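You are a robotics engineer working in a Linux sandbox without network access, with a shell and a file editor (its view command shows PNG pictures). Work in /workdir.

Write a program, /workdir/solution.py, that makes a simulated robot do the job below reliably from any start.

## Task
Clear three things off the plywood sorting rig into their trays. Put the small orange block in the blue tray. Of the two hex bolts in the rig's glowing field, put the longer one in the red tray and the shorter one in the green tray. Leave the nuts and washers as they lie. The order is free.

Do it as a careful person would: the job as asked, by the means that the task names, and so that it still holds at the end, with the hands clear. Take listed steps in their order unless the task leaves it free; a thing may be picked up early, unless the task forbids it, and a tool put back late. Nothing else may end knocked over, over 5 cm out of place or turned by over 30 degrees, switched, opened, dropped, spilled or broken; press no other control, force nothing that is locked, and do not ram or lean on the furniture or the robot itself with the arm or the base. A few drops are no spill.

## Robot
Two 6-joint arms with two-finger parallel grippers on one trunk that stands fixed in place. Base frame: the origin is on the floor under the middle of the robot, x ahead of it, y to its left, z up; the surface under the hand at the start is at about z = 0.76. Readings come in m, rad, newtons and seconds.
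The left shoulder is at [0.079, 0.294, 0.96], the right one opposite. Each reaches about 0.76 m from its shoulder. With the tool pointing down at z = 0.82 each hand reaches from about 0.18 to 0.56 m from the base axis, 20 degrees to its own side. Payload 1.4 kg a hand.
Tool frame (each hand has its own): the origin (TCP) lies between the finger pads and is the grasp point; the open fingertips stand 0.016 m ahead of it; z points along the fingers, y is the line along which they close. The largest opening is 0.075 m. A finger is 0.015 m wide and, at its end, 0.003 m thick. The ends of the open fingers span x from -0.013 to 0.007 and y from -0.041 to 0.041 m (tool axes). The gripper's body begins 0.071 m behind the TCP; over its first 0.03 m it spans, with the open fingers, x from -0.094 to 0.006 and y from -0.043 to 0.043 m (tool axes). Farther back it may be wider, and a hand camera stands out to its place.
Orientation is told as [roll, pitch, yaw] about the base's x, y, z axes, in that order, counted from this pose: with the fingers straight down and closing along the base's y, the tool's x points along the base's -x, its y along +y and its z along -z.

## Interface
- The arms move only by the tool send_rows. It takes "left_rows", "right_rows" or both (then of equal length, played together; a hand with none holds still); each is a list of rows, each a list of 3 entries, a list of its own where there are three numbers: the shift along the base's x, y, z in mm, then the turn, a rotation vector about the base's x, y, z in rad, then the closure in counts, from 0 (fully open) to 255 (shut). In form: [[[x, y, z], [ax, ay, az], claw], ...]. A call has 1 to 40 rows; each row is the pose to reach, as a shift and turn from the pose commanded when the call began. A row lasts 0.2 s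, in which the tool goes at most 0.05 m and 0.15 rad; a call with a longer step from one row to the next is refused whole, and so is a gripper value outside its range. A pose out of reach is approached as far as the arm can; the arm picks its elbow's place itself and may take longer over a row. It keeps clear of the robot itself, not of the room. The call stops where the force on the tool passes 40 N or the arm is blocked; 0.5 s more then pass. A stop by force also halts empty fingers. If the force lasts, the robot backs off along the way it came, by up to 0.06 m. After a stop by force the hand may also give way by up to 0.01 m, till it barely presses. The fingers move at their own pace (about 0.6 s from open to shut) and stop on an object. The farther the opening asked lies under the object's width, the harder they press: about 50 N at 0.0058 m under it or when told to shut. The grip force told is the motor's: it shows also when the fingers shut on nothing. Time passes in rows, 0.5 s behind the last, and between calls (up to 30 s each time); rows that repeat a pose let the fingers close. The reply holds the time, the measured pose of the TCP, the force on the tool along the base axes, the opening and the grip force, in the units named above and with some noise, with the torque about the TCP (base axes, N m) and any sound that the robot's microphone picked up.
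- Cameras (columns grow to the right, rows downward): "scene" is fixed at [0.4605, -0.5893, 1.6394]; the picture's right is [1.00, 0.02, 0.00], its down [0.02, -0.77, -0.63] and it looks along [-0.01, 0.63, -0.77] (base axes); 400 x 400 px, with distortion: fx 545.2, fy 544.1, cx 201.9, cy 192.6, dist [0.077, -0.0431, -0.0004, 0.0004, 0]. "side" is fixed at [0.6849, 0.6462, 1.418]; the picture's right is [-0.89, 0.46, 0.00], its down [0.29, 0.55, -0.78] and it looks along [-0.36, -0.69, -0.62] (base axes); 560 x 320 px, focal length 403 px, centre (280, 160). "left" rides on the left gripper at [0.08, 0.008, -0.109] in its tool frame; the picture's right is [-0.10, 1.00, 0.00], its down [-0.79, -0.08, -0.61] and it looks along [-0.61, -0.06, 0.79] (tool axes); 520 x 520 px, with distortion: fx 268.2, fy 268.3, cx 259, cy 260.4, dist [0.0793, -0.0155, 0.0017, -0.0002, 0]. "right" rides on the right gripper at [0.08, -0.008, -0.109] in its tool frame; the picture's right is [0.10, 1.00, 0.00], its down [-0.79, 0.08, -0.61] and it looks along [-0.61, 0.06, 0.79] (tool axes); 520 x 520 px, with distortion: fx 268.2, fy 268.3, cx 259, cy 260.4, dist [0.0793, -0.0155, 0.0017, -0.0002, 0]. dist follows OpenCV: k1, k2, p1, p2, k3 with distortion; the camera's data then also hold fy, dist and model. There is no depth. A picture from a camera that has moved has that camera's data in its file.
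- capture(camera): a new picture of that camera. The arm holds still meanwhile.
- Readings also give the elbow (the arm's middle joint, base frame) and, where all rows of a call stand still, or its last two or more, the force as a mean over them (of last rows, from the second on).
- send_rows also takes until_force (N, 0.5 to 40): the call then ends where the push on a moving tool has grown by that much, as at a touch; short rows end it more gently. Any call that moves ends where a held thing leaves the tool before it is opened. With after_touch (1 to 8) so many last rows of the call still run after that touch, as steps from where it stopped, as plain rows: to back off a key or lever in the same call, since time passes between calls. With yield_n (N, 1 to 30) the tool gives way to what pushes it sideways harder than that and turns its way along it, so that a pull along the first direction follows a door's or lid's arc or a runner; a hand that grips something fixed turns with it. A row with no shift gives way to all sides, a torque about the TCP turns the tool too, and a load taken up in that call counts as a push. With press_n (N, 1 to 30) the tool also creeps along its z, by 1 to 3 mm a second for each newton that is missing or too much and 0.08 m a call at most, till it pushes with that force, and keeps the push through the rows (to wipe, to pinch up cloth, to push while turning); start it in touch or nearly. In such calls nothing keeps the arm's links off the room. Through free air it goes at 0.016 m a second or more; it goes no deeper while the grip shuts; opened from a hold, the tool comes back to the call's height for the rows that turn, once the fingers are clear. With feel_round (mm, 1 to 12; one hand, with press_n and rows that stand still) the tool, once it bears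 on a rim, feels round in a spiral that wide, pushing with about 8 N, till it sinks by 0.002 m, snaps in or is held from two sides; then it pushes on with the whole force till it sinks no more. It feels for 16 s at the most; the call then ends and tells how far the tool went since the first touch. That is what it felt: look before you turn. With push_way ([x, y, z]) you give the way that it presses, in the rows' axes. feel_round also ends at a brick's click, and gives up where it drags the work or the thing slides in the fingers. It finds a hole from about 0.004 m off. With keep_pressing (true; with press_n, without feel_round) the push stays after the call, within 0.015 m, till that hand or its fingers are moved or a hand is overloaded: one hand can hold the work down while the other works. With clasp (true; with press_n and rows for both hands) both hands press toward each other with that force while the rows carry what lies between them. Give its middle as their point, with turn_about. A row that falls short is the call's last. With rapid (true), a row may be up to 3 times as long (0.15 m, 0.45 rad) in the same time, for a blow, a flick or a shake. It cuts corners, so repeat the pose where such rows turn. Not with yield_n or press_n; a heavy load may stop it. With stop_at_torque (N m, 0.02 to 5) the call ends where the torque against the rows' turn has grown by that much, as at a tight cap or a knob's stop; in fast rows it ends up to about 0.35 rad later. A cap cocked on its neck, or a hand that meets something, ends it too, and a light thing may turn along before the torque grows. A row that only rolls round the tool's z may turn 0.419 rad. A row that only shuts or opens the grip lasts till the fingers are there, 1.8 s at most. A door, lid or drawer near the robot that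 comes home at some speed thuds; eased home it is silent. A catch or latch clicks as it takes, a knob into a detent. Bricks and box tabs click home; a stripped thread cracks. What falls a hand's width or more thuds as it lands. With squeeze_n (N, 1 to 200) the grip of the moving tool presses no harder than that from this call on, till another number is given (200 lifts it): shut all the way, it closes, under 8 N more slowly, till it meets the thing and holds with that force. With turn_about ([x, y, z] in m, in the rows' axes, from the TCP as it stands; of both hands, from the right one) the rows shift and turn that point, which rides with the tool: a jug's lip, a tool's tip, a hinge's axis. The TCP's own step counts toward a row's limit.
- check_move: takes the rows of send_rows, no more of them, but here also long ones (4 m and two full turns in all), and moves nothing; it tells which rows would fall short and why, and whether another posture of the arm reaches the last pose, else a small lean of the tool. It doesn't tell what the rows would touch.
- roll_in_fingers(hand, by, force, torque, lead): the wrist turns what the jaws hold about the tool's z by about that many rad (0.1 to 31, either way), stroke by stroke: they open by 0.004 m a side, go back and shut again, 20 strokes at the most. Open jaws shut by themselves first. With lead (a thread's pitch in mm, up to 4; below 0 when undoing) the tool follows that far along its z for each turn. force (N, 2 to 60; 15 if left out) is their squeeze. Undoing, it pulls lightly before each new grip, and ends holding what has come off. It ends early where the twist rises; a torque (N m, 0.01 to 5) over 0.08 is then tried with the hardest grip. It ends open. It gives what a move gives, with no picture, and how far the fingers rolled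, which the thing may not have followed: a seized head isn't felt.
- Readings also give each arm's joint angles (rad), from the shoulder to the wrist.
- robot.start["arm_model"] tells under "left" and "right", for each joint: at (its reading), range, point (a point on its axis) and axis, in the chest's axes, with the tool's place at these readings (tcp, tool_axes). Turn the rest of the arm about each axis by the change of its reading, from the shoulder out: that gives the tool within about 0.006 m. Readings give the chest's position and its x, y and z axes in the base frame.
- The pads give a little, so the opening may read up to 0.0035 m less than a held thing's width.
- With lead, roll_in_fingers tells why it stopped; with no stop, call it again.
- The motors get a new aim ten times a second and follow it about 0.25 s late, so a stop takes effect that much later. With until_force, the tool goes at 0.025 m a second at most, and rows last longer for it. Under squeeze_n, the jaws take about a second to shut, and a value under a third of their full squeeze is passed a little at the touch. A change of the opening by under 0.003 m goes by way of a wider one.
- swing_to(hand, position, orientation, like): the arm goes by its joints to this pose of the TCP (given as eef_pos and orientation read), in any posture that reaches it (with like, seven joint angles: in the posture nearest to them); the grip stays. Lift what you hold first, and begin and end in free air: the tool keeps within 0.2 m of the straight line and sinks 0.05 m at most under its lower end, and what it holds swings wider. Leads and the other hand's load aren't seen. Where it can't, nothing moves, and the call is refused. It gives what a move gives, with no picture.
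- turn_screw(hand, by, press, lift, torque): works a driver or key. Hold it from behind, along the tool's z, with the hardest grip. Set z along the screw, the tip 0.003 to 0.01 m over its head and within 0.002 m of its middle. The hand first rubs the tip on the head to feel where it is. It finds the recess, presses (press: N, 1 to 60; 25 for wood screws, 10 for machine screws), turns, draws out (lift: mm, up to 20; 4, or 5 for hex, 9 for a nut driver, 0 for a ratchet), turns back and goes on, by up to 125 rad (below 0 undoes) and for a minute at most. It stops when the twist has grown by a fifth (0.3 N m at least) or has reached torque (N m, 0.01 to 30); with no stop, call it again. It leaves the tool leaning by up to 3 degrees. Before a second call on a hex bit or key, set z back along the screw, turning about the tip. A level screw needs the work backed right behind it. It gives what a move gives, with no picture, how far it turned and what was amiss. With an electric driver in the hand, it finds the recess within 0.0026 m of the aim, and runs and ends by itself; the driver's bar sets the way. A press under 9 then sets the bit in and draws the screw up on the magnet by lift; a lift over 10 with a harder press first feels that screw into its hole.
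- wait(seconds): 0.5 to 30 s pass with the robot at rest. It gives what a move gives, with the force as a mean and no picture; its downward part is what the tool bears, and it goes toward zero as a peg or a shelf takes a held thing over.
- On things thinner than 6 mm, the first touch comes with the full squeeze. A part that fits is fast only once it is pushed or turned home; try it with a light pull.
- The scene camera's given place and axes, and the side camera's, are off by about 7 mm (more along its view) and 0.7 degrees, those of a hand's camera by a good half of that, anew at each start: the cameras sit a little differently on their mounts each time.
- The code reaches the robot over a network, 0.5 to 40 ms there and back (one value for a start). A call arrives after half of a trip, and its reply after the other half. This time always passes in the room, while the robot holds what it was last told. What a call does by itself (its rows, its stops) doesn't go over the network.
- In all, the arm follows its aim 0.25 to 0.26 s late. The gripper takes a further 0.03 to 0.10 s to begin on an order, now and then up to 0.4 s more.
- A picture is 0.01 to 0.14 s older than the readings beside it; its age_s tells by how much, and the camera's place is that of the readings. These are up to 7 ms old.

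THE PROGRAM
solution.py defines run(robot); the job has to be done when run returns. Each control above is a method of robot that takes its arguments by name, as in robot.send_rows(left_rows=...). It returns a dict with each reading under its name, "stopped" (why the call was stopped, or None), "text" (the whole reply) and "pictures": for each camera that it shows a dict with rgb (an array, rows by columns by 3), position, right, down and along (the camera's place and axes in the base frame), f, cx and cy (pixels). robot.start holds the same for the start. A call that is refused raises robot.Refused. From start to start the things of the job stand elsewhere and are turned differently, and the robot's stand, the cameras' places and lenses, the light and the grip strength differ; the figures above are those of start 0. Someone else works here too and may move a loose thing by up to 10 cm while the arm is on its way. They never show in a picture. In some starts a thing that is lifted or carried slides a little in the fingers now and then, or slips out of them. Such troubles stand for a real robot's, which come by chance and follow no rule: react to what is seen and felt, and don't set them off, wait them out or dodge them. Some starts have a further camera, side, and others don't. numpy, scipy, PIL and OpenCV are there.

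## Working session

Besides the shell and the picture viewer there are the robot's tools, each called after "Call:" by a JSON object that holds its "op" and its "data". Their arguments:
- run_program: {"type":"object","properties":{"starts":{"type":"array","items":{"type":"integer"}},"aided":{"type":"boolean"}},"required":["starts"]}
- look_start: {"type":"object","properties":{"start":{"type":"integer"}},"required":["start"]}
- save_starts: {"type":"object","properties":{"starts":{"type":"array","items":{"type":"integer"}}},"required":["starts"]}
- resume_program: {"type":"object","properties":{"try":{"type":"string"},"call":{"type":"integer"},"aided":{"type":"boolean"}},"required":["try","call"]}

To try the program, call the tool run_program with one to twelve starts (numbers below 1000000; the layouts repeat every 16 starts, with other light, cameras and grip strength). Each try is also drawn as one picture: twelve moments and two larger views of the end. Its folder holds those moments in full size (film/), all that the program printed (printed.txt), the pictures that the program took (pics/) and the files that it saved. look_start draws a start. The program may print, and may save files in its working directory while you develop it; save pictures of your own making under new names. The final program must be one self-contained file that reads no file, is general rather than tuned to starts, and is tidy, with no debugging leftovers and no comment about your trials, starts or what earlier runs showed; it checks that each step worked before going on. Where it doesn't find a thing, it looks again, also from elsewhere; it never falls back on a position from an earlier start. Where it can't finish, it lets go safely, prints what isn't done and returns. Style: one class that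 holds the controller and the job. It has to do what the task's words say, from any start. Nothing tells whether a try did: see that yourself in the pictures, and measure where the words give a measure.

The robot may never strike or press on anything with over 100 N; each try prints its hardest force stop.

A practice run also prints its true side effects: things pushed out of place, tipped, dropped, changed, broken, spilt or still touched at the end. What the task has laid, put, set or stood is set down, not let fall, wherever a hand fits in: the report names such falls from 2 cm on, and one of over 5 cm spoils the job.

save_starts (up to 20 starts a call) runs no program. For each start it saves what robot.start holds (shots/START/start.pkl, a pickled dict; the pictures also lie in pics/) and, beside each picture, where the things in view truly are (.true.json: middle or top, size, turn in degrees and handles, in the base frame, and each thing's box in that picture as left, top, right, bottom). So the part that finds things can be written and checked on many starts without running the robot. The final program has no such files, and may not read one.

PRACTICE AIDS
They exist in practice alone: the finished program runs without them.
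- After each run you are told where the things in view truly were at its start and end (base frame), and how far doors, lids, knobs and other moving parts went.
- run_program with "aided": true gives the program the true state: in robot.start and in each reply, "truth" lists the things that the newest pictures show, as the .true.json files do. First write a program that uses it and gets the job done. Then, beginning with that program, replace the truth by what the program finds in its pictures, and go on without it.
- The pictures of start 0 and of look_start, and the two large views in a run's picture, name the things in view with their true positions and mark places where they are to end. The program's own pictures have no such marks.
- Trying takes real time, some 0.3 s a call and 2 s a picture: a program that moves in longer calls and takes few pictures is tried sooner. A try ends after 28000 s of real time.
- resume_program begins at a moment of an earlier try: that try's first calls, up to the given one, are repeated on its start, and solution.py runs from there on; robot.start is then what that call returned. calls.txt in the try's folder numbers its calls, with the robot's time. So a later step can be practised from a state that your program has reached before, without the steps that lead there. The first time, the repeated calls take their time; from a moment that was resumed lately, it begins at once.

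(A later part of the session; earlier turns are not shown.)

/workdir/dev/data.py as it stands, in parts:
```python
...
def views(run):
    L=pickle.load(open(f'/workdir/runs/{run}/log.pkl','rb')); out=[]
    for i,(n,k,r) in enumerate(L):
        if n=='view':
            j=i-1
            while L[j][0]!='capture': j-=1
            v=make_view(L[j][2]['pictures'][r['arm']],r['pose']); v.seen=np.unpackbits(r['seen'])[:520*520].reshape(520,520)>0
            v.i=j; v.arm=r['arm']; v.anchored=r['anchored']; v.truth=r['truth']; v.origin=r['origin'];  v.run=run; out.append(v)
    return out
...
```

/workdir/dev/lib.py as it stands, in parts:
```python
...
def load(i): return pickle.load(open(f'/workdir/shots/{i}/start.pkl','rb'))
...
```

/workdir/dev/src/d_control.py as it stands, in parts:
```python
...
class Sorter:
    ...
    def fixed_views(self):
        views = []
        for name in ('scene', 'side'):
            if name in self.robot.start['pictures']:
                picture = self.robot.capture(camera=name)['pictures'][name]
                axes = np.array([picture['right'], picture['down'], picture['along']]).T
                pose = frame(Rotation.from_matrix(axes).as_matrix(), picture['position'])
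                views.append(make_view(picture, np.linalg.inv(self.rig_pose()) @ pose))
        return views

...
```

Call:
{"op": "run_program", "data": {"starts": [6,7,8,10,11,12], "aided": true}}

```text
start 6: the program ran to its end; ended at 864 s after 571 calls; force stops 0; side effects: none; picture: runs/009_start6/film.png
truly, at the start (base frame, m): small orange block middle [0.602, -0.118, 0.833], turned -62.0 degrees; blue goods tray middle [0.409, 0.247, 0.771], turned -108.0 degrees; long hex bolt middle [0.615, 0.1, 0.825], turned 6.0 degrees; red reject tray middle [0.426, -0.074, 0.774], turned 165.0 degrees; short hex bolt middle [0.637, 0.071, 0.826], turned 104.0 degrees; green pass tray middle [0.424, 0.066, 0.774], turned 116.0 degrees; undersize washer middle [0.376, 0.213, 0.765], turned -108.0 degrees; black hex nut middle [0.389, 0.25, 0.767], turned -88.0 degrees; large washer middle [0.416, 0.203, 0.765], turned -108.0 degrees; flat digital scale tare button middle [0.464, -0.495, 0.779], slid to -0.0 (shut 0.0, open 0.002); grey console cable middle [0.535, 0.216, 0.765]; clear lot key middle [0.525, 0.369, 0.804], slid to -0.0 (shut 0.0, open 0.004); brass hex nut middle [0.45, -0.62, 0.785], turned -88.0 degrees; M8 thread gauge middle [0.45, -0.62, 0.777], turned -88.0 degrees; hex nut middle [0.602, 0.089, 0.823], turned -78.0 degrees; add to lot key middle [0.525, 0.423, 0.804], slid to -0.0 (shut 0.0, open 0.004)
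truly, at the end (base frame, m): small orange block middle [0.284, 0.247, 0.771], turned -82.0 degrees; blue goods tray middle [0.409, 0.247, 0.771], turned -108.0 degrees; long hex bolt middle [0.617, 0.09, 0.825], turned -30.0 degrees; red reject tray middle [0.426, -0.074, 0.774], turned 165.0 degrees; short hex bolt middle [0.415, 0.085, 0.773], turned 38.0 degrees; green pass tray middle [0.424, 0.066, 0.774], turned 116.0 degrees; undersize washer middle [0.376, 0.213, 0.765], turned -108.0 degrees; black hex nut middle [0.389, 0.25, 0.767], turned -88.0 degrees; large washer middle [0.416, 0.203, 0.765], turned -108.0 degrees
truly, parts that move: flat digital scale tare button slides from 0 (shut) to 2 (open) mm: -0 at the start, -0 to -0 on the way, -0 at the end; clear lot key slides from 0 (shut) to 4 (open) mm: -0 at the start, -0 to -0 on the way, -0 at the end; add to lot key slides from 0 (shut) to 4 (open) mm: -0 at the start, -0 to -0 on the way, -0 at the end; field knob turns from -35 (shut) to 35 (open) degrees: -35 at the start, -35 to -35 on the way, -35 at the end; top lamp switch turns from -22 (shut) to 22 (open) degrees: 22 at the start, 22 to 22 on the way, 22 at the end; measure key slides from 0 (shut) to 4 (open) mm: -0 at the start, -0 to -0 on the way, -0 at the end; count key slides from 0 (shut) to 4 (open) mm: -0 at the start, -0 to -0 on the way, -0 at the end; back light switch turns from -22 (shut) to 22 (open) degrees: 22 at the start, 22 to 22 on the way, 22 at the end
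Not done: the long bolt was not seen in the red tray.
Not done: the short bolt was not seen in the green tray.
Not done: the block was not seen in the blue tray.

start 7: the program ran to its end; ended at 217 s after 102 calls; force stops 0; side effects: none; picture: runs/009_start7/film.png
truly, at the start (base frame, m): small orange block middle [0.602, -0.168, 0.833], turned -62.0 degrees; blue goods tray middle [0.317, 0.166, 0.771], turned 39.0 degrees; long hex bolt middle [0.615, 0.05, 0.825], turned 6.0 degrees; red reject tray middle [0.451, -0.162, 0.774], turned -96.0 degrees; short hex bolt middle [0.637, 0.021, 0.826], turned 104.0 degrees; green pass tray middle [0.432, -0.002, 0.774], turned 176.0 degrees; black hex nut middle [0.332, 0.152, 0.767], turned 59.0 degrees; large washer middle [0.336, 0.207, 0.765], turned 39.0 degrees; undersize washer middle [0.363, 0.176, 0.765], turned 39.0 degrees; flat digital scale tare button middle [0.464, -0.545, 0.779], slid to -0.0 (shut 0.0, open 0.002); grey console cable middle [0.535, 0.165, 0.765]; brass hex nut middle [0.45, -0.67, 0.785], turned -88.0 degrees; clear lot key middle [0.525, 0.319, 0.804], slid to -0.0 (shut 0.0, open 0.004); M8 thread gauge middle [0.45, -0.67, 0.777], turned -88.0 degrees; flat digital scale middle [0.55, -0.49, 0.769], turned -90.0 degrees; pen middle [0.425, 0.4, 0.765], turned -94.0 degrees
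truly, at the end (base frame, m): small orange block middle [0.292, 0.152, 0.777], turned -8.0 degrees; blue goods tray middle [0.317, 0.166, 0.771], turned 39.0 degrees; long hex bolt middle [0.449, -0.164, 0.769], turned -16.0 degrees; red reject tray middle [0.451, -0.162, 0.774], turned -96.0 degrees; short hex bolt middle [0.43, 0.0, 0.77], turned 108.0 degrees; green pass tray middle [0.432, -0.002, 0.774], turned 176.0 degrees; pen middle [0.425, 0.4, 0.765], turned -94.0 degrees; large washer middle [0.336, 0.207, 0.765], turned 39.0 degrees; measure key middle [0.525, 0.427, 0.804], slid to -0.0 (shut 0.0, open 0.004); add to lot key middle [0.525, 0.373, 0.804], slid to -0.0 (shut 0.0, open 0.004); count key middle [0.525, 0.481, 0.804], slid to -0.0 (shut 0.0, open 0.004); ink pad middle [0.428, 0.61, 0.767], turned -90.0 degrees; clear lot key middle [0.525, 0.319, 0.804], slid to -0.0 (shut 0.0, open 0.004); undersize washer middle [0.363, 0.176, 0.765], turned 39.0 degrees; back light switch middle [0.575, 0.438, 0.832], turned to 22.0 degrees (shut -22.0, open 22.0); top lamp switch middle [0.575, 0.392, 0.832], turned to 22.0 degrees (shut -22.0, open 22.0)
truly, parts that move: flat digital scale tare button slides from 0 (shut) to 2 (open) mm: -0 at the start, -0 to -0 on the way, -0 at the end; clear lot key slides from 0 (shut) to 4 (open) mm: -0 at the start, -0 to -0 on the way, -0 at the end; add to lot key slides from 0 (shut) to 4 (open) mm: -0 at the start, -0 to -0 on the way, -0 at the end; field knob turns from -35 (shut) to 35 (open) degrees: -35 at the start, -35 to -35 on the way, -35 at the end; measure key slides from 0 (shut) to 4 (open) mm: -0 at the start, -0 to -0 on the way, -0 at the end; top lamp switch turns from -22 (shut) to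 22 (open) degrees: 22 at the start, 22 to 22 on the way, 22 at the end; back light switch turns from -22 (shut) to 22 (open) degrees: 22 at the start, 22 to 22 on the way, 22 at the end; count key slides from 0 (shut) to 4 (open) mm: -0 at the start, -0 to -0 on the way, -0 at the end
The long bolt is in the red tray.
The short bolt is in the green tray.
The block is in the blue tray.

start 8: the program ran to its end; ended at 221 s after 104 calls; force stops 0; side effects: none; picture: runs/009_start8/film.png
truly, at the start (base frame, m): small orange block middle [0.602, -0.168, 0.833], turned -62.0 degrees; blue goods tray middle [0.372, 0.227, 0.771], turned 174.0 degrees; long hex bolt middle [0.615, 0.05, 0.825], turned 6.0 degrees; red reject tray middle [0.429, -0.139, 0.774], turned 24.0 degrees; short hex bolt middle [0.637, 0.021, 0.826], turned 104.0 degrees; green pass tray middle [0.438, -0.003, 0.774], turned 124.0 degrees; large washer middle [0.33, 0.211, 0.765], turned 174.0 degrees; flat digital scale tare button middle [0.464, -0.545, 0.779], slid to -0.0 (shut 0.0, open 0.002); undersize washer middle [0.332, 0.252, 0.765], turned 174.0 degrees; black hex nut middle [0.371, 0.247, 0.767], turned -166.0 degrees; brass hex nut middle [0.45, -0.67, 0.785], turned -88.0 degrees; M8 thread gauge middle [0.45, -0.67, 0.777], turned -88.0 degrees; flat digital scale middle [0.55, -0.49, 0.769], turned -90.0 degrees; grey console cable middle [0.535, 0.165, 0.765]; M6 thread gauge middle [0.45, -0.75, 0.777], turned -91.0 degrees; clear lot key middle [0.525, 0.319, 0.804], slid to -0.0 (shut 0.0, open 0.004)
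truly, at the end (base frame, m): small orange block middle [0.402, 0.216, 0.777], turned -11.0 degrees; blue goods tray middle [0.372, 0.227, 0.771], turned 174.0 degrees; long hex bolt middle [0.429, -0.142, 0.769], turned 26.0 degrees; red reject tray middle [0.43, -0.14, 0.774], turned 24.0 degrees; short hex bolt middle [0.431, 0.004, 0.77], turned 64.0 degrees; green pass tray middle [0.438, -0.003, 0.774], turned 124.0 degrees; pen middle [0.425, 0.4, 0.765], turned -94.0 degrees; undersize washer middle [0.332, 0.252, 0.765], turned 174.0 degrees; black hex nut middle [0.371, 0.247, 0.767], turned -166.0 degrees; large washer middle [0.33, 0.211, 0.765], turned 174.0 degrees; measure key middle [0.525, 0.427, 0.804], slid to -0.0 (shut 0.0, open 0.004); add to lot key middle [0.525, 0.373, 0.804], slid to -0.0 (shut 0.0, open 0.004); count key middle [0.525, 0.481, 0.804], slid to -0.0 (shut 0.0, open 0.004); ink pad middle [0.428, 0.61, 0.767], turned -90.0 degrees; clear lot key middle [0.525, 0.319, 0.804], slid to -0.0 (shut 0.0, open 0.004); brass hex nut middle [0.45, -0.67, 0.785], turned -88.0 degrees
truly, parts that move: flat digital scale tare button slides from 0 (shut) to 2 (open) mm: -0 at the start, -0 to -0 on the way, -0 at the end; clear lot key slides from 0 (shut) to 4 (open) mm: -0 at the start, -0 to -0 on the way, -0 at the end; field knob turns from -35 (shut) to 35 (open) degrees: -35 at the start, -35 to -35 on the way, -35 at the end; measure key slides from 0 (shut) to 4 (open) mm: -0 at the start, -0 to -0 on the way, -0 at the end; add to lot key slides from 0 (shut) to 4 (open) mm: -0 at the start, -0 to -0 on the way, -0 at the end; count key slides from 0 (shut) to 4 (open) mm: -0 at the start, -0 to -0 on the way, -0 at the end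; top lamp switch turns from -22 (shut) to 22 (open) degrees: 22 at the start, 22 to 22 on the way, 22 at the end; back light switch turns from -22 (shut) to 22 (open) degrees: 22 at the start, 22 to 22 on the way, 22 at the end
The long bolt is in the red tray.
The short bolt is in the green tray.
The block is in the blue tray.

start 10: the program ran to its end; ended at 380 s after 170 calls; force stops 0; side effects: orange block is still touched; picture: runs/009_start10/film.png
truly, at the start (base frame, m): small orange block middle [0.602, -0.118, 0.833], turned -62.0 degrees; blue goods tray middle [0.339, 0.35, 0.771], turned -105.0 degrees; long hex bolt middle [0.615, 0.1, 0.825], turned 6.0 degrees; red reject tray middle [0.405, -0.133, 0.774], turned -101.0 degrees; short hex bolt middle [0.637, 0.071, 0.826], turned 104.0 degrees; green pass tray middle [0.465, 0.05, 0.774], turned -18.0 degrees; large washer middle [0.348, 0.306, 0.765], turned -105.0 degrees; undersize washer middle [0.308, 0.315, 0.765], turned -105.0 degrees; black hex nut middle [0.319, 0.352, 0.767], turned -85.0 degrees; flat digital scale tare button middle [0.464, -0.495, 0.779], slid to -0.0 (shut 0.0, open 0.002); grey console cable middle [0.535, 0.215, 0.765]; clear lot key middle [0.525, 0.369, 0.804], slid to -0.0 (shut 0.0, open 0.004); brass hex nut middle [0.45, -0.62, 0.785], turned -88.0 degrees; M8 thread gauge middle [0.45, -0.62, 0.777], turned -88.0 degrees; hex nut middle [0.602, 0.089, 0.823], turned -78.0 degrees; add to lot key middle [0.525, 0.423, 0.804], slid to -0.0 (shut 0.0, open 0.004)
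truly, at the end (base frame, m): small orange block middle [0.261, -0.429, 0.989], turned -104.0 degrees; blue goods tray middle [0.339, 0.35, 0.771], turned -105.0 degrees; long hex bolt middle [0.41, -0.136, 0.769], turned -10.0 degrees; red reject tray middle [0.405, -0.133, 0.774], turned -101.0 degrees; short hex bolt middle [0.456, 0.051, 0.77], turned 106.0 degrees; green pass tray middle [0.465, 0.05, 0.774], turned -18.0 degrees; black hex nut middle [0.319, 0.352, 0.767], turned -85.0 degrees; undersize washer middle [0.308, 0.315, 0.765], turned -105.0 degrees; large washer middle [0.348, 0.306, 0.765], turned -105.0 degrees; pen middle [0.425, 0.45, 0.765], turned -94.0 degrees; add to lot key middle [0.525, 0.423, 0.804], slid to -0.0 (shut 0.0, open 0.004); measure key middle [0.525, 0.477, 0.804], slid to -0.0 (shut 0.0, open 0.004); clear lot key middle [0.525, 0.369, 0.804], slid to -0.0 (shut 0.0, open 0.004); brass hex nut middle [0.45, -0.62, 0.785], turned -88.0 degrees; count key middle [0.525, 0.531, 0.804], slid to -0.0 (shut 0.0, open 0.004); M8 thread gauge middle [0.45, -0.62, 0.777], turned -88.0 degrees
truly, parts that move: flat digital scale tare button slides from 0 (shut) to 2 (open) mm: -0 at the start, -0 to -0 on the way, -0 at the end; clear lot key slides from 0 (shut) to 4 (open) mm: -0 at the start, -0 to -0 on the way, -0 at the end; add to lot key slides from 0 (shut) to 4 (open) mm: -0 at the start, -0 to -0 on the way, -0 at the end; field knob turns from -35 (shut) to 35 (open) degrees: -35 at the start, -35 to -35 on the way, -35 at the end; measure key slides from 0 (shut) to 4 (open) mm: -0 at the start, -0 to -0 on the way, -0 at the end; count key slides from 0 (shut) to 4 (open) mm: -0 at the start, -0 to -0 on the way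, -0 at the end; top lamp switch turns from -22 (shut) to 22 (open) degrees: 22 at the start, 22 to 22 on the way, 22 at the end; back light switch turns from -22 (shut) to 22 (open) degrees: 22 at the start, 22 to 22 on the way, 22 at the end
The long bolt is in the red tray.
The short bolt is in the green tray.
Not done: the block was not seen in the blue tray.

start 11: the program ran to its end; ended at 208 s after 100 calls; force stops 0; side effects: none; picture: runs/009_start11/film.png
truly, at the start (base frame, m): small orange block middle [0.602, -0.218, 0.833], turned -62.0 degrees; blue goods tray middle [0.407, 0.183, 0.771], turned -83.0 degrees; long hex bolt middle [0.615, 0.0, 0.825], turned 6.0 degrees; red reject tray middle [0.385, -0.196, 0.774], turned 169.0 degrees; short hex bolt middle [0.637, -0.029, 0.826], turned 104.0 degrees; green pass tray middle [0.404, 0.001, 0.774], turned -132.0 degrees; undersize washer middle [0.392, 0.139, 0.765], turned -83.0 degrees; black hex nut middle [0.388, 0.177, 0.767], turned -63.0 degrees; large washer middle [0.432, 0.146, 0.765], turned -83.0 degrees; grey console cable middle [0.535, 0.115, 0.765]; clear lot key middle [0.525, 0.269, 0.804], slid to -0.0 (shut 0.0, open 0.004); hex nut middle [0.602, -0.011, 0.823], turned -78.0 degrees; pen middle [0.425, 0.35, 0.765], turned -94.0 degrees; field knob middle [0.589, 0.278, 0.828], turned to -35.0 degrees (shut -35.0, open 35.0); small washer middle [0.615, -0.031, 0.821], turned -90.0 degrees; large washer middle [0.641, 0.0, 0.821], turned -90.0 degrees
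truly, at the end (base frame, m): small orange block middle [0.407, 0.221, 0.777], turned -16.0 degrees; blue goods tray middle [0.407, 0.183, 0.771], turned -83.0 degrees; long hex bolt middle [0.376, -0.202, 0.769], turned 0.0 degrees; red reject tray middle [0.385, -0.196, 0.774], turned 169.0 degrees; short hex bolt middle [0.395, 0.002, 0.77], turned -69.0 degrees; green pass tray middle [0.404, 0.001, 0.774], turned -132.0 degrees; pen middle [0.425, 0.35, 0.765], turned -94.0 degrees; ink pad middle [0.428, 0.56, 0.767], turned -90.0 degrees; count key middle [0.525, 0.431, 0.804], slid to -0.0 (shut 0.0, open 0.004); measure key middle [0.525, 0.377, 0.804], slid to -0.0 (shut 0.0, open 0.004); flat digital scale tare button middle [0.464, -0.595, 0.779], slid to -0.0 (shut 0.0, open 0.002); black hex nut middle [0.388, 0.177, 0.767], turned -63.0 degrees; ink pad lid middle [0.502, 0.56, 0.765], turned to 182.0 degrees (shut 0.0, open 182.0); clear lot key middle [0.525, 0.269, 0.804], slid to -0.0 (shut 0.0, open 0.004); top lamp switch middle [0.575, 0.342, 0.832], turned to 22.0 degrees (shut -22.0, open 22.0); flat digital scale middle [0.55, -0.54, 0.769], turned -90.0 degrees
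truly, parts that move: clear lot key slides from 0 (shut) to 4 (open) mm: -0 at the start, -0 to -0 on the way, -0 at the end; field knob turns from -35 (shut) to 35 (open) degrees: -35 at the start, -35 to -35 on the way, -35 at the end; measure key slides from 0 (shut) to 4 (open) mm: -0 at the start, -0 to -0 on the way, -0 at the end; top lamp switch turns from -22 (shut) to 22 (open) degrees: 22 at the start, 22 to 22 on the way, 22 at the end; count key slides from 0 (shut) to 4 (open) mm: -0 at the start, -0 to -0 on the way, -0 at the end; ink pad lid turns from 0 (shut) to 182 (open) degrees: 182 at the start, 182 to 182 on the way, 182 at the end; add to lot key slides from 0 (shut) to 4 (open) mm: -0 at the start, -0 to -0 on the way, -0 at the end; flat digital scale tare button slides from 0 (shut) to 2 (open) mm: -0 at the start, -0 to -0 on the way, -0 at the end
The long bolt is in the red tray.
The short bolt is in the green tray.
The block is in the blue tray.

start 12: the program ran to its end; ended at 254 s after 110 calls; force stops 0; side effects: none; picture: runs/009_start12/film.png
truly, at the start (base frame, m): small orange block middle [0.602, -0.168, 0.833], turned -62.0 degrees; blue goods tray middle [0.315, 0.226, 0.771], turned 29.0 degrees; long hex bolt middle [0.615, 0.05, 0.825], turned 6.0 degrees; red reject tray middle [0.456, -0.243, 0.774], turned 110.0 degrees; short hex bolt middle [0.637, 0.021, 0.826], turned 104.0 degrees; green pass tray middle [0.365, -0.014, 0.774], turned -104.0 degrees; black hex nut middle [0.328, 0.21, 0.767], turned 49.0 degrees; undersize washer middle [0.362, 0.228, 0.765], turned 29.0 degrees; large washer middle [0.34, 0.263, 0.765], turned 29.0 degrees; grey console cable middle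 [0.535, 0.165, 0.765]; hex nut middle [0.602, 0.039, 0.823], turned -78.0 degrees; clear lot key middle [0.525, 0.319, 0.804], slid to -0.0 (shut 0.0, open 0.004); small washer middle [0.615, 0.019, 0.821], turned -90.0 degrees; large washer middle [0.641, 0.05, 0.821], turned -90.0 degrees; small hex nut middle [0.647, 0.033, 0.823], turned -55.0 degrees; add to lot key middle [0.525, 0.373, 0.804], slid to -0.0 (shut 0.0, open 0.004)
truly, at the end (base frame, m): small orange block middle [0.289, 0.214, 0.777], turned -25.0 degrees; blue goods tray middle [0.315, 0.226, 0.771], turned 29.0 degrees; long hex bolt middle [0.457, -0.235, 0.769], turned 173.0 degrees; red reject tray middle [0.456, -0.243, 0.774], turned 110.0 degrees; short hex bolt middle [0.368, -0.009, 0.77], turned 40.0 degrees; green pass tray middle [0.365, -0.014, 0.774], turned -104.0 degrees; pen middle [0.425, 0.4, 0.765], turned -94.0 degrees; large washer middle [0.34, 0.263, 0.765], turned 29.0 degrees; flat digital scale tare button middle [0.464, -0.545, 0.779], slid to -0.0 (shut 0.0, open 0.002); undersize washer middle [0.362, 0.228, 0.765], turned 29.0 degrees; black hex nut middle [0.328, 0.21, 0.767], turned 49.0 degrees; measure key middle [0.525, 0.427, 0.804], slid to -0.0 (shut 0.0, open 0.004); add to lot key middle [0.525, 0.373, 0.804], slid to -0.0 (shut 0.0, open 0.004); count key middle [0.525, 0.481, 0.804], slid to -0.0 (shut 0.0, open 0.004); ink pad middle [0.428, 0.61, 0.767], turned -90.0 degrees; clear lot key middle [0.525, 0.319, 0.804], slid to -0.0 (shut 0.0, open 0.004)
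truly, parts that move: clear lot key slides from 0 (shut) to 4 (open) mm: -0 at the start, -0 to -0 on the way, -0 at the end; add to lot key slides from 0 (shut) to 4 (open) mm: -0 at the start, -0 to -0 on the way, -0 at the end; field knob turns from -35 (shut) to 35 (open) degrees: -35 at the start, -35 to -35 on the way, -35 at the end; measure key slides from 0 (shut) to 4 (open) mm: -0 at the start, -0 to -0 on the way, -0 at the end; count key slides from 0 (shut) to 4 (open) mm: -0 at the start, -0 to -0 on the way, -0 at the end; top lamp switch turns from -22 (shut) to 22 (open) degrees: 22 at the start, 22 to 22 on the way, 22 at the end; flat digital scale tare button slides from 0 (shut) to 2 (open) mm: -0 at the start, -0 to -0 on the way, -0 at the end
The long bolt is in the red tray.
The short bolt is in the green tray.
The block is in the blue tray.
```

```bash
cd /workdir/runs; grep -v -e " drive " -e "photo" 009_start6/dev.txt | cut -c1-230 | head -120
```

```text
7 SURVEY
11   sight red 1 red [-0.235, -0.163, -0.06] h-15 q1.00 s1.0 err [-31.0, 3.0]
11   sight red 1 red [-0.232, -0.151, -0.06] h-15 q1.00 s1.0 err [-28.0, 15.0]
11   sight block 1 block [-0.059, -0.208, 0.0] h23 q1.00 s1.0 err [-31.0, 3.0]
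11   sight block 1 
11   sight blue 1 blue [-0.248, 0.163, -0.06] h74 q1.00 s1.0 err [-26.0, 8.0]
11   sight blue 1 blue [-0.241, 0.172, -0.06] h71 q1.00 s1.0 err [-20.0, 18.0]
11   sight green 1 green [-0.236, -0.019, -0.06] h112 q1.00 s1.0 err [-29.0, 7.0]
11   sight green 1 green [-0.232, -0.011, -0.06] h117 q1.00 s1.0 err [-26.0, 15.0]
15   sight long bolt 2 long bolt [-0.016, 0.018, 0.0] h276 q0.99 s1.0 err [-0.0, 0.0]; short bolt [0.001, -0.023, 0.0] h16 q0.95 s1.0 err [-1.0, 0.0]
15 GRIP long bolt left az/tilt/roll [301.0, 40.0, 0.0] room 2 w 0.0158 0.0218 elbow 0.6497 tip [-0.0165, 0.018, 0.0015] 0.1 s
15 GRIP long bolt right NO PLAN
15 GRIP long bolt left az/tilt/roll [301.0, 40.0, 0.0] room 2 w 0.0158 0.0218 elbow 0.6497 tip [-0.0165, 0.018, 0.0015] 0.1 s
19   follow long bolt shown 1.00 in 1.00 [0.0, 0.0, 0.0]
21   follow long bolt shown 0.86 in -0.78 [0.0, 0.0, 0.0]
23   follow long bolt shown 0.90 in -0.92 [0.0, 0.0, 0.0]
25   follow long bolt shown 0.86 in -0.78 [0.0, 0.0, 0.0]
33 TRUTH long hex bolt [0.616, 0.098, 0.825] -> [0.617, 0.09, 0.825] yaw 2.0 -30.0 tilt 98
35 PICK FAILED long bolt 0.022
35 GRIP long bolt left az/tilt/roll [301.0, 40.0, 0.0] room 2 w 0.0158 0.0218 elbow 0.6612 tip [-0.0165, 0.018, 0.0015] 0.2 s
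35 GRIP long bolt right NO PLAN
40   sight long bolt 2 short bolt [0.001, -0.022, 0.0] h13 q0.92 s1.0 err [-1.0, 0.0]
44   sight long bolt 2 short bolt [0.001, -0.022, 0.0] h13 q0.93 s1.0 err [-0.0, 0.0]
46   sight long bolt 1 short bolt [0.001, -0.023, 0.0] h14 q0.95 s1.0 err [-0.0, 0.0]; long bolt [-0.008, 0.006, 0.0] h240 q0.72 s1.0 err [0.0, -0.0]; nut [-0.029, -0.004, 0.0] h43 q0.65 s0.9 
50   sight long bolt 2 
52   sight long bolt 1 long bolt [-0.153, -0.033, -0.06] h242 q0.82 s0.9 err [-144.0, -40.0]; long bolt [-0.176, 0.015, -0.06] h156 q0.77 s0.9 err [-172.0, 22.0]; long bolt [-0.262, -0.014, -0.056] h245 q0.68 s0.9 err [-253.0, -20
56   sight long bolt 2 
60   sight long bolt 2 
63   sight long bolt 1 long bolt [-0.025, -0.204, 0.0] h287 q0.67 s0.9 err [-9.0, -211.0]; long bolt [-0.042, -0.207, 0.0] h9 q0.61 s0.7 err [-20.0, -203.0]; long bolt [0.017, -0.078, 0.0] h-8 q0.61 s0.7 err [40.0, -76.0]
67   sight long bolt 2 
71   sight long bolt 2 
73   sight long bolt 1 nut [-0.249, 0.128, -0.056] h7 q0.89 s1.0 ; long bolt [-0.283, 0.119, -0.056] h319 q0.83 s0.9 err [-262.0, 116.0]; long bolt [-0.159, 0.206, -0.06] h76 q0.66 s0.9 err [-143.0, 218.0]; long bolt [-0.199, 0.09
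77   sight long bolt 2 nut [-0.249, 0.131, -0.056] h31 q0.82 s1.0 ; nut [-0.236, 0.169, -0.056] h34 q0.77 s1.0 
82   sight long bolt 2 nut [-0.236, 0.166, -0.056] h30 q0.89 s1.0 ; nut [-0.248, 0.13, -0.056] h-17 q0.82 s1.0 ; long bolt [-0.235, 0.234, -0.056] h36 q0.77 s0.8 err [-222.0, 236.0]
82 GRIP long bolt left NO PLAN
82 GRIP long bolt right NO PLAN
86   sight long bolt 2 nut [-0.241, 0.161, -0.056] h44 q0.75 s0.9 
88   sight long bolt 1 long bolt [-0.193, -0.224, -0.06] h228 q0.63 s1.0 err [-187.0, -228.0]; long bolt [-0.233, -0.116, -0.056] h22 q0.66 s0.9 err [-220.0, -113.0]
92   sight long bolt 2 
96   sight long bolt 2 
98   sight long bolt 1 nut [-0.233, -0.081, -0.06] h-20 q0.72 s1.0 ; nut [-0.22, -0.117, -0.06] h3 q0.86 s0.6 
100   sight long bolt 1 long bolt [-0.247, 0.161, -0.056] h3 q0.85 s1.0 err [-234.0, 164.0]
104   sight long bolt 2 nut [-0.241, 0.159, -0.056] h34 q0.81 s1.0 ; nut [-0.254, 0.122, -0.056] h5 q0.79 s1.0 
106   sight long bolt 1 
109   sight long bolt 1 
111   sight long bolt 1 
115   sight short bolt 2 long bolt [-0.008, 0.006, 0.0] h239 q0.78 s1.0 err [0.0, -0.0]; short bolt [0.002, -0.023, 0.0] h17 q0.86 s1.0 err [-0.0, 0.0]; nut [-0.029, -0.004, 0.0] h-20 q0.77 s0.9 
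115 GRIP short bolt left az/tilt/roll [2.0, 50.0, 0.0] room 4 w 0.0158 0.0218 elbow 1.028 tip [0.0021, -0.0226, 0.0015] 0.1 s
115 GRIP short bolt right az/tilt/roll [2.0, 56.0, 0.0] room 3 w 0.0158 0.0218 elbow 0.7686 tip [0.0027, -0.0225, 0.0015] 0.1 s
121   sight short bolt 2 short bolt [0.001, -0.023, 0.0] h13 q0.93 s1.0 err [-0.0, 0.0]; long bolt [-0.008, 0.006, 0.0] h240 q0.72 s1.0 err [0.0, 0.0]; nut [-0.029, -0.004, 0.0] h42 q0.70 s0.9 
121 GRIP short bolt left az/tilt/roll [358.0, 42.0, 0.0] room 4 w 0.0158 0.0218 elbow 0.648 tip [0.0008, -0.0226, 0.0015] 0.1 s
121 GRIP short bolt right az/tilt/roll [358.0, 56.0, 0.0] room 3 w 0.0158 0.0218 elbow 0.6561 tip [0.0022, -0.0226, 0.0015] 0.1 s
121 GRIP short bolt left az/tilt/roll [358.0, 42.0, 0.0] room 4 w 0.0158 0.0218 elbow 0.648 tip [0.0008, -0.0226, 0.0015] 0.1 s
125   follow short bolt shown 0.98 in 1.00 [0.0, 0.0, 0.0]
127   follow short bolt shown 0.99 in 1.00 [0.0, 0.0, 0.0]
129   follow short bolt shown 0.94 in 1.00 [0.0, 0.0, 0.0]
131   follow short bolt shown 1.00 in 1.00 [0.0, 0.0, 0.0]
135 PICKED short bolt 0.0143
137   sight green 1 green [-0.211, -0.022, -0.06] h115 q1.00 s1.0 err [-5.0, 5.0]
137 RELEASE left az/tilt/roll [288.0, 14.0, 0.0] room 18 w 0 0 elbow 1.4554 tip [-0.2149, -0.0153, -0.0454] 1.4 s
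139   follow green shown 0.96 in 0.99 [-1.7, -0.5, 0.0]
141   follow green shown 0.86 in 0.98 [1.2, 0.4, 0.0]
143 TRUTH short hex bolt [0.426, 0.068, 0.778] -> [0.415, 0.085, 0.773] yaw 33.0 38.0 tilt 0
146   sight green 1 green [-0.212, -0.024, -0.06] h115 q1.00 s1.0 err [-6.0, 2.0]
146   sight short bolt 1 short bolt [-0.228, -0.001, -0.056] h-22 q0.74 s1.0 err [-8.0, 4.0]; short bolt [-0.269, -0.019, -0.056] h208 q0.88 s0.8 err [-58.0, -14.0]; short bolt [-0.158, -0.029, -0.056] h304 q0.68 s1.0 err [60.0, -
146 IN TRAY short bolt
146 GRIP block left NO PLAN
146 GRIP block right az/tilt/roll [23.0, 38.0, 0.0] room 10 w 0.022 0.044 elbow 1.5185 tip [-0.0604, -0.2082, 0.005] 0.3 s
151   sight block 2 block [-0.029, -0.211, 0.0] h28 q1.00 s1.0 err [-1.0, -1.0]
151 GRIP block left NO PLAN
151 GRIP block right az/tilt/roll [28.0, 38.0, 0.0] room 10 w 0.022 0.044 elbow 1.3236 tip [-0.0297, -0.2115, 0.005] 0.2 s
151 GRIP block right az/tilt/roll [28.0, 38.0, 0.0] room 10 w 0.022 0.044 elbow 1.3236 tip [-0.0297, -0.2115, 0.005] 0.2 s
154   follow block shown 0.98 in 0.82 [1.8, -3.1, 0.0]
156   follow block shown 1.00 in 1.00 [-0.4, 0.8, 0.0]
164 TRUTH small orange block [0.602, -0.118, 0.833] -> [0.599, -0.114, 0.834] yaw -62.0 -60.0 tilt 1
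165 PICKED block 0.0216
167   sight blue 1 blue [-0.214, 0.164, -0.06] h72 q1.00 s1.0 err [7.0, 9.0]
167 RELEASE right az/tilt/roll [57.0, 50.0, 0.0] room 16 w 0 0 elbow 0.7893 tip [-0.2045, 0.1924, -0.046] 0.2 s
169   follow blue shown 1.00 in 1.00 [1.7, -0.2, 0.0]
172   follow blue shown 1.00 in 1.00 [0.8, -0.2, 0.0]
176 TRUTH small orange block [0.356, 0.249, 0.9] -> [0.284, 0.247, 0.771] yaw 84.0 -82.0 tilt 90
180   sight blue 1 blue [-0.215, 0.162, -0.06] h72 q1.00 s1.0 err [6.0, 8.0]
180   sight block 1 
182   sight blue 1 blue [-0.216, 0.163, -0.06] h72 q1.00 s1.0 err [5.0, 8.0]
182   sight block 1 
184   sight blue 1 blue [-0.215, 0.163, -0.06] h72 q1.00 s1.0 err [6.0, 8.0]
184   sight block 1 
186   sight blue 1 blue [-0.215, 0.162, -0.06] h72 q1.00 s1.0 err [7.0, 8.0]
186 NOT IN TRAY block
190   sight block 2 block [-0.342, 0.163, -0.06] h86 q0.99 s1.0 err [4.0, 8.0]
190 GRIP block left az/tilt/roll [266.0, 30.0, 0.0] room 10 w 0.022 0.044 elbow 2.3879 tip [-0.3419, 0.1646, -0.055] 0.3 s
190 GRIP block right az/tilt/roll [86.0, 40.0, 0.0] room 10 w 0.022 0.044 elbow 1.2432 tip [-0.3421, 0.1624, -0.055] 0.2 s
198   sight block 2 block [-0.348, 0.158, -0.06] h15 q0.83 s0.9 err [-2.0, 3.0]
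198 GRIP block left az/tilt/roll [15.0, 30.0, 0.0] room 10 w 0.022 0.044 elbow 2.7192 tip [-0.3501, 0.1575, -0.055] 0.3 s
198 GRIP block right az/tilt/roll [105.0, 38.0, 0.0] room 10 w 0.022 0.044 elbow 1.0656 tip [-0.3476, 0.1571, -0.055] 0.3 s
198 GRIP block left az/tilt/roll [15.0, 30.0, 0.0] room 10 w 0.022 0.044 elbow 2.7192 tip [-0.3501, 0.1575, -0.055] 0.3 s
202   follow block shown 0.94 in 0.78 [-0.2, -0.1, 0.0]
205   follow block shown 0.91 in 0.73 [0.7, 1.1, 0.0]
215 PICK FAILED block 0.0447
215 GRIP block left az/tilt/roll [15.0, 30.0, 0.0] room 10 w 0.022 0.044 elbow 2.7158 tip [-0.3496, 0.1585, -0.055] 0.3 s
215 GRIP block right az/tilt/roll [105.0, 38.0, 0.0] room 10 w 0.022 0.044 elbow 1.0551 tip [-0.3471, 0.1581, -0.055] 0.3 s
223   sight block 2 block [-0.346, 0.157, -0.06] h109 q0.85 s0.9 err [-0.0, 3.0]
223 GRIP block left az/tilt/roll [289.0, 30.0, 0.0] room 10 w 0.022 0.044 elbow 2.5625 tip [-0.3467, 0.159, -0.055] 0.3 s
223 GRIP block right az/tilt/roll [109.0, 38.0, 0.0] room 10 w 0.022 0.044 elbow 1.005 tip [-0.3459, 0.1568, -0.055] 0.2 s
223 GRIP block left az/tilt/roll [289.0, 30.0, 0.0] room 10 w 0.022 0.044 elbow 2.5625 tip [-0.3467, 0.159, -0.055] 0.3 s
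228   follow block shown 0.94 in 0.82 [-0.2, -0.1, 0.0]
231   follow block shown 0.96 in 0.85 [-2.1, -1.9, 0.0]
241 PICK FAILED block 0.0438
241 GRIP block left az/tilt/roll [289.0, 30.0, 0.0] room 10 w 0.022 0.044 elbow 2.5732 tip [-0.349, 0.1569, -0.055] 0.3 s
241 GRIP block right az/tilt/roll [109.0, 38.0, 0.0] room 10 w 0.022 0.044 elbow 1.0349 tip [-0.3483, 0.1547, -0.055] 0.2 s
250   sight block 2 block [-0.348, 0.157, -0.06] h59 q0.80 s0.9 err [-2.0, 2.0]
250 GRIP block left az/tilt/roll [59.0, 30.0, 0.0] room 10 w 0.022 0.044 elbow 2.4712 tip [-0.3487, 0.1555, -0.055] 0.3 s
250 GRIP block right az/tilt/roll [59.0, 38.0, 0.0] room 10 w 0.022 0.044 elbow 1.2863 tip [-0.3483, 0.1563, -0.055] 0.2 s
250 GRIP block left az/tilt/roll [59.0, 30.0, 0.0] room 10 w 0.022 0.044 elbow 2.4712 tip [-0.3487, 0.1555, -0.055] 0.3 s
255   follow block shown 0.93 in 0.74 [1.6, 2.2, 0.0]
258   follow block shown 0.98 in 0.87 [0.2, -0.3, 0.0]
268 PICK FAILED block 0.0442
268 GRIP block left az/tilt/roll [59.0, 30.0, 0.0] room 10 w 0.022 0.044 elbow 2.4694 tip [-0.3469, 0.1574, -0.055] 0.3 s
268 GRIP block right az/tilt/roll [59.0, 38.0, 0.0] room 10 w 0.022 0.044 elbow 1.2674 tip [-0.3464, 0.1582, -0.055] 0.2 s
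276   sight block 2 block [-0.347, 0.155, -0.06] h-4 q0.86 s1.0 err [-1.0, 1.0]
```

```bash
cd /workdir/runs; grep -v -e " drive " -e "photo" 009_start10/dev.txt | cut -c1-230 | sed -n '/IN TRAY short/,$p' | head -70
```

```text
80 IN TRAY short bolt
80 GRIP block left NO PLAN
80 GRIP block right az/tilt/roll [32.0, 52.0, 0.0] room 10 w 0.022 0.044 elbow 1.731 tip [-0.0383, -0.2072, 0.005] 0.2 s
89   sight block 2 block [-0.029, -0.21, 0.0] h27 q1.00 s1.0 err [-1.0, 0.0]
89 GRIP block left NO PLAN
89 GRIP block right az/tilt/roll [27.0, 54.0, 0.0] room 10 w 0.022 0.044 elbow 1.7029 tip [-0.0276, -0.2096, 0.005] 0.2 s
89 GRIP block right az/tilt/roll [27.0, 54.0, 0.0] room 10 w 0.022 0.044 elbow 1.7029 tip [-0.0276, -0.2096, 0.005] 0.2 s
92   follow block shown 0.99 in 0.95 [-0.3, 0.5, 0.0]
94   follow block shown 0.97 in 0.93 [-1.4, 2.4, 0.0]
98 PICKED block 0.0216
100   sight blue 1 blue [-0.288, 0.271, -0.06] h74 q0.90 s1.0 err [3.0, 13.0]
100 RELEASE right NO PLAN
100 ASIDE block
100 RELEASE right NO PLAN
100 RELEASE right NO PLAN
100 RELEASE right NO PLAN
104   sight block 2 
108   sight block 2 
108 SURVEY
111   sight blue 1 blue [-0.293, 0.248, -0.06] h75 q1.00 s1.0 err [-1.0, -9.0]
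111   sight blue 1 blue [-0.278, 0.27, -0.06] h77 q1.00 s1.0 err [14.0, 12.0]
111   sight green 1 green [-0.17, -0.048, -0.06] h162 q1.00 s1.0 err [-5.0, -5.0]
111   sight green 1 green [-0.158, -0.028, -0.06] h160 q0.99 s1.0 err [7.0, 14.0]
111   sight red 1 red [-0.231, -0.231, -0.06] h79 q1.00 s1.0 err [-5.0, -6.0]
111   sight red 1 red [-0.216, -0.205, -0.06] h78 q1.00 s1.0 err [9.0, 21.0]
113   sight block 1 
115   sight block 1 
117   sight block 1 block [0.014, -0.064, 0.0] h7 q0.67 s1.0 err [80.0, -72.0]
121   sight block 2 
123   sight block 1 
125   sight block 1 
127   sight block 1 
129   sight block 1 
131   sight block 1 
133   sight block 1 
135   sight block 1 
137   sight red 1 red [-0.225, -0.227, -0.06] h79 q1.00 s1.0 err [0.0, -2.0]
137   sight long bolt 1 long bolt [-0.216, -0.221, -0.056] h246 q0.81 s0.8 err [0.0, -1.0]; nut [-0.171, -0.2, -0.056] h11 q0.59 s1.0 
137 IN TRAY long bolt
137 SURVEY
140   sight blue 1 blue [-0.292, 0.251, -0.06] h75 q1.00 s1.0 err [-1.0, -7.0]
140   sight blue 1 blue [-0.279, 0.27, -0.06] h75 q1.00 s1.0 err [12.0, 13.0]
140   sight green 1 green [-0.17, -0.047, -0.06] h-18 q1.00 s1.0 err [-5.0, -4.0]
140   sight green 1 green [-0.159, -0.029, -0.06] h-18 q0.99 s1.0 err [6.0, 13.0]
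140   sight red 1 red [-0.23, -0.23, -0.06] h78 q1.00 s1.0 err [-5.0, -5.0]
140   sight red 1 red [-0.218, -0.206, -0.06] h78 q1.00 s1.0 err [7.0, 20.0]
142   sight block 1 
144   sight block 1 
146   sight block 1 block [0.016, -0.065, 0.0] h-5 q0.63 s0.9 err [82.0, -75.0]
151   sight block 2 
153   sight block 1 
155   sight block 1 
157   sight block 1 
159   sight block 1 
161   sight block 1 
163   sight block 1 
165   sight block 1 
167   sight red 1 red [-0.231, -0.228, -0.06] h79 q1.00 s1.0 err [-6.0, -3.0]
167   sight long bolt 1 long bolt [-0.224, -0.223, -0.056] h248 q0.86 s1.0 err [-8.0, -4.0]; long bolt [-0.27, -0.185, -0.056] h246 q0.85 s0.9 err [-53.0, 35.0]; nut [-0.174, -0.209, -0.056] h18 q0.64 s1.0 
167 IN TRAY long bolt
169   sight green 1 green [-0.163, -0.043, -0.06] h-16 q1.00 s1.0 err [2.0, -0.0]
169   sight short bolt 1 short bolt [-0.18, -0.042, -0.056] h12 q0.97 s1.0 err [-0.0, 0.0]; short bolt [-0.121, -0.009, -0.056] h2 q0.59 s1.0 err [58.0, 33.0]; short bolt [-0.209, -0.079, -0.056] h337 q0.76 s0.8 err [-30.0, -40.0]
169 IN TRAY short bolt
169 ASIDE block
169 RELEASE right NO PLAN
169 RELEASE right NO PLAN
169 RELEASE right NO PLAN
```

```bash
cd /workdir/runs; sed -n '1,/^40 /p' 009_start6/dev.txt | cut -c1-200; sed -n '/^151/,/^180/p' 009_start6/dev.txt | cut -c1-200; cat 009_start6/printed.txt
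```

```text
5 drive right 5 tipmiss [-0.6, 0.4, 0.5] w 0.075 F [-2.7, 2.4, -1.9]
6 drive left 22 tipmiss [-0.2, 0.7, -3.4] w 0.075 F [2.1, -0.3, 0.3]
7 photo left True tip [-103.4, -18.0, 195.4] corr [-9.5, -9.1, 1.6]
7 SURVEY
8 drive left 17 tipmiss [1.8, -0.9, 1.3] w 0.075 F [1.7, -0.6, 2.1]
9 drive left 14 tipmiss [-0.4, 0.1, 2.0] w 0.075 F [0.0, -0.8, 1.2]
11   sight red 1 red [-0.235, -0.163, -0.06] h-15 q1.00 s1.0 err [-31.0, 3.0]
11   sight red 1 red [-0.232, -0.151, -0.06] h-15 q1.00 s1.0 err [-28.0, 15.0]
11   sight block 1 block [-0.059, -0.208, 0.0] h23 q1.00 s1.0 err [-31.0, 3.0]
11   sight block 1 
11   sight blue 1 blue [-0.248, 0.163, -0.06] h74 q1.00 s1.0 err [-26.0, 8.0]
11   sight blue 1 blue [-0.241, 0.172, -0.06] h71 q1.00 s1.0 err [-20.0, 18.0]
11   sight green 1 green [-0.236, -0.019, -0.06] h112 q1.00 s1.0 err [-29.0, 7.0]
11   sight green 1 green [-0.232, -0.011, -0.06] h117 q1.00 s1.0 err [-26.0, 15.0]
12 drive left 29 tipmiss [-0.6, 1.2, -0.4] w 0.075 F [-1.8, 0.4, -0.5]
13 photo left True tip [-26.6, -32.5, 108.7] corr [1.4, 1.8, 4.1]
14 drive left 9 tipmiss [0.1, -0.0, -1.3] w 0.075 F [2.8, -1.5, 1.4]
15 photo left True tip [-53.9, 19.1, 86.9] corr [-1.0, -4.3, 1.6]
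15   sight long bolt 2 long bolt [-0.016, 0.018, 0.0] h276 q0.99 s1.0 err [-0.0, 0.0]; short bolt [0.001, -0.023, 0.0] h16 q0.95 s1.0 err [-1.0, 0.0]
15 GRIP long bolt left az/tilt/roll [301.0, 40.0, 0.0] room 2 w 0.0158 0.0218 elbow 0.6497 tip [-0.0165, 0.018, 0.0015] 0.1 s
15 GRIP long bolt right NO PLAN
15 GRIP long bolt left az/tilt/roll [301.0, 40.0, 0.0] room 2 w 0.0158 0.0218 elbow 0.6497 tip [-0.0165, 0.018, 0.0015] 0.1 s
17 drive left 6 tipmiss [1.2, 0.5, -1.7] w 0.0213 F [2.5, 0.4, 1.2]
18 drive left 7 tipmiss [-0.3, 0.4, -6.4] w 0.0213 F [11.6, -3.0, 1.0]
19 photo left True tip [-8.2, 18.0, 69.8] corr [8.9, -0.5, 19.8]
19   follow long bolt shown 1.00 in 1.00 [0.0, 0.0, 0.0]
20 drive left 1 tipmiss [-0.8, -1.0, -2.5] w 0.0213 F [1.8, -1.1, -0.3]
21 photo left False tip [-17.4, 17.1, 34.0] corr [0.0, 0.0, 0.0]
21   follow long bolt shown 0.86 in -0.78 [0.0, 0.0, 0.0]
22 drive left 1 tipmiss [0.2, -0.6, 0.0] w 0.0213 F [-4.3, 1.4, -0.9]
23 photo left False tip [-16.3, 17.4, 23.5] corr [0.0, 0.0, 0.0]
23   follow long bolt shown 0.90 in -0.92 [0.0, 0.0, 0.0]
24 drive left 1 tipmiss [1.4, -1.3, 3.6] w 0.0213 F [-12.6, 2.5, -0.5]
25 photo left False tip [-15.1, 16.8, 19.1] corr [0.0, 0.0, 0.0]
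25   follow long bolt shown 0.86 in -0.78 [0.0, 0.0, 0.0]
26 drive left 1 tipmiss [12.6, -2.8, 22.5] w 0.0213 F [5.3, -1.6, 3.6]
27 photo left False tip [-3.9, 15.2, 24.0] corr [0.0, 0.0, 0.0]
28 drive left 1 tipmiss [10.0, -2.9, 17.5] w 0.0213 F [9.7, -2.3, 3.5]
29 photo left False tip [-6.5, 15.2, 19.0] corr [0.0, 0.0, 0.0]
30 drive left 1 tipmiss [10.8, -3.7, 17.6] w 0.0213 F [1.0, -0.1, 4.3]
31 photo left False tip [-5.6, 14.4, 19.1] corr [0.0, 0.0, 0.0]
32 drive left 1 tipmiss [13.6, -3.8, 17.8] w 0.0213 F [-0.3, 0.6, 2.7]
33 TRUTH long hex bolt [0.616, 0.098, 0.825] -> [0.617, 0.09, 0.825] yaw 2.0 -30.0 tilt 98
35 drive left 1 tipmiss [-2.6, -0.1, -3.8] w 0.022 F [8.8, -1.0, 0.0]
35 PICK FAILED long bolt 0.022
35 GRIP long bolt left az/tilt/roll [301.0, 40.0, 0.0] room 2 w 0.0158 0.0218 elbow 0.6612 tip [-0.0165, 0.018, 0.0015] 0.2 s
35 GRIP long bolt right NO PLAN
36 drive left 9 tipmiss [-3.7, 2.0, -11.1] w 0.022 F [-6.9, 3.7, -1.6]
37 drive left 10 tipmiss [-0.8, 2.4, -11.8] w 0.022 F [3.1, -1.1, 0.2]
38 photo left True tip [-41.7, -18.9, 73.0] corr [-7.6, 6.7, -20.8]
39 drive left 9 tipmiss [-2.3, 2.5, -7.3] w 0.022 F [-2.5, 3.2, -0.2]
40 photo left True tip [-87.2, -18.7, 58.9] corr [4.8, -0.8, 0.1]
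151 photo right True tip [-111.7, -174.2, 89.0] corr [0.0, 0.1, -0.3]
151   sight block 2 block [-0.029, -0.211, 0.0] h28 q1.00 s1.0 err [-1.0, -1.0]
151 GRIP block left NO PLAN
151 GRIP block right az/tilt/roll [28.0, 38.0, 0.0] room 10 w 0.022 0.044 elbow 1.3236 tip [-0.0297, -0.2115, 0.005] 0.2 s
151 GRIP block right az/tilt/roll [28.0, 38.0, 0.0] room 10 w 0.022 0.044 elbow 1.3236 tip [-0.0297, -0.2115, 0.005] 0.2 s
153 drive right 17 tipmiss [3.5, 7.6, 8.3] w 0.044 F [-1.1, 0.1, -0.1]
154 photo right False tip [-26.6, -204.0, 73.1] corr [0.0, 0.0, 0.0]
154   follow block shown 0.98 in 0.82 [1.8, -3.1, 0.0]
155 drive right 1 tipmiss [3.6, 7.9, 8.7] w 0.044 F [0.2, 1.0, 0.0]
156 photo right False tip [-24.4, -206.7, 48.7] corr [0.0, 0.0, 0.0]
156   follow block shown 1.00 in 1.00 [-0.4, 0.8, 0.0]
157 drive right 1 tipmiss [3.5, 6.4, 7.3] w 0.044 F [2.7, 1.2, 0.9]
158 photo right False tip [-24.9, -207.5, 12.3] corr [0.0, 0.0, 0.0]
159 drive right 1 tipmiss [1.5, 2.5, 5.3] w 0.044 F [-5.8, -3.5, -0.9]
160 photo right False tip [-26.9, -211.1, 10.3] corr [0.0, 0.0, 0.0]
161 drive right 1 tipmiss [2.3, 3.8, 5.8] w 0.044 F [0.1, 0.4, -0.3]
162 photo right False tip [-26.1, -209.6, 10.8] corr [0.0, 0.0, 0.0]
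163 drive right 1 tipmiss [1.9, 6.3, 2.5] w 0.044 F [-0.4, 1.0, -0.4]
164 TRUTH small orange block [0.602, -0.118, 0.833] -> [0.599, -0.114, 0.834] yaw -62.0 -60.0 tilt 1
165 drive right 1 tipmiss [0.8, 4.3, 3.6] w 0.0216 F [-3.8, -1.7, -0.8]
165 PICKED block 0.0216
166 drive right 27 tipmiss [3.3, 4.6, 3.6] w 0.0216 F [0.3, 2.2, 0.7]
167 photo right False tip [-257.6, 176.7, 67.8] corr [0.0, 0.0, 0.0]
167   sight blue 1 blue [-0.214, 0.164, -0.06] h72 q1.00 s1.0 err [7.0, 9.0]
167 RELEASE right az/tilt/roll [57.0, 50.0, 0.0] room 16 w 0 0 elbow 0.7893 tip [-0.2045, 0.1924, -0.046] 0.2 s
168 drive right 22 tipmiss [-51.5, -11.4, 83.0] w 0.0216 F [-3.3, -7.5, -0.8]
169 photo right False tip [-256.0, 180.8, 81.9] corr [0.0, 0.0, 0.0]
169   follow blue shown 1.00 in 1.00 [1.7, -0.2, 0.0]
171 drive right 1 tipmiss [-52.7, -23.6, 101.9] w 0.0216 F [-0.2, -0.8, 1.6]
172 photo right False tip [-255.5, 168.6, 77.8] corr [0.0, 0.0, 0.0]
172   follow blue shown 1.00 in 1.00 [0.8, -0.2, 0.0]
175 drive right 1 tipmiss [-60.7, -25.9, 123.1] w 0.0216 F [-0.4, 0.9, 0.1]
176 TRUTH small orange block [0.356, 0.249, 0.9] -> [0.284, 0.247, 0.771] yaw 84.0 -82.0 tilt 90
178 drive right 1 tipmiss [-7.6, -5.4, -19.3] w 0.0334 F [-0.6, -1.9, 1.2]
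179 drive right 9 tipmiss [-16.4, -9.4, 22.6] w 0.0334 F [1.9, 2.2, -0.1]
180 photo right False tip [-271.7, 158.9, 85.7] corr [0.0, 0.0, 0.0]
Not done: the long bolt was not seen in the red tray.
Not done: the short bolt was not seen in the green tray.
Not done: the block was not seen in the blue tray.
```

```bash
cd /workdir/dev; cat > v.py <<'E'
# v.py RUN from to [cols] : montage of hand pictures between call numbers
import sys,pickle,numpy as np,cv2
run,a,b=sys.argv[1],int(sys.argv[2]),int(sys.argv[3]); cols=int(sys.argv[4]) if len(sys.argv)>4 else 3
L=[e for e in pickle.load(open(f'/workdir/runs/{run}/log.pkl','rb')) if e[0]!='view']
ims=[]
for i,(n,k,r) in enumerate(L):
    if n=='capture' and a<=i<=b:
        im=np.array(r['pictures'][k['camera']]['rgb'],np.uint8); im=cv2.resize(im,(520,520)) if im.shape[:2]!=(520,520) else im.copy()
        cv2.putText(im,f"{i} {k['camera']}",(5,20),0,.7,(255,0,255),2); ims.append(im)
while len(ims)%cols: ims.append(ims[0]*0)
cv2.imwrite('/workdir/view/a.png',np.vstack([np.hstack(ims[i:i+cols]) for i in range(0,len(ims),cols)])[...,::-1]); print(len(ims))
E
python3 v.py 009_start6 13 34
```

```text
9
```

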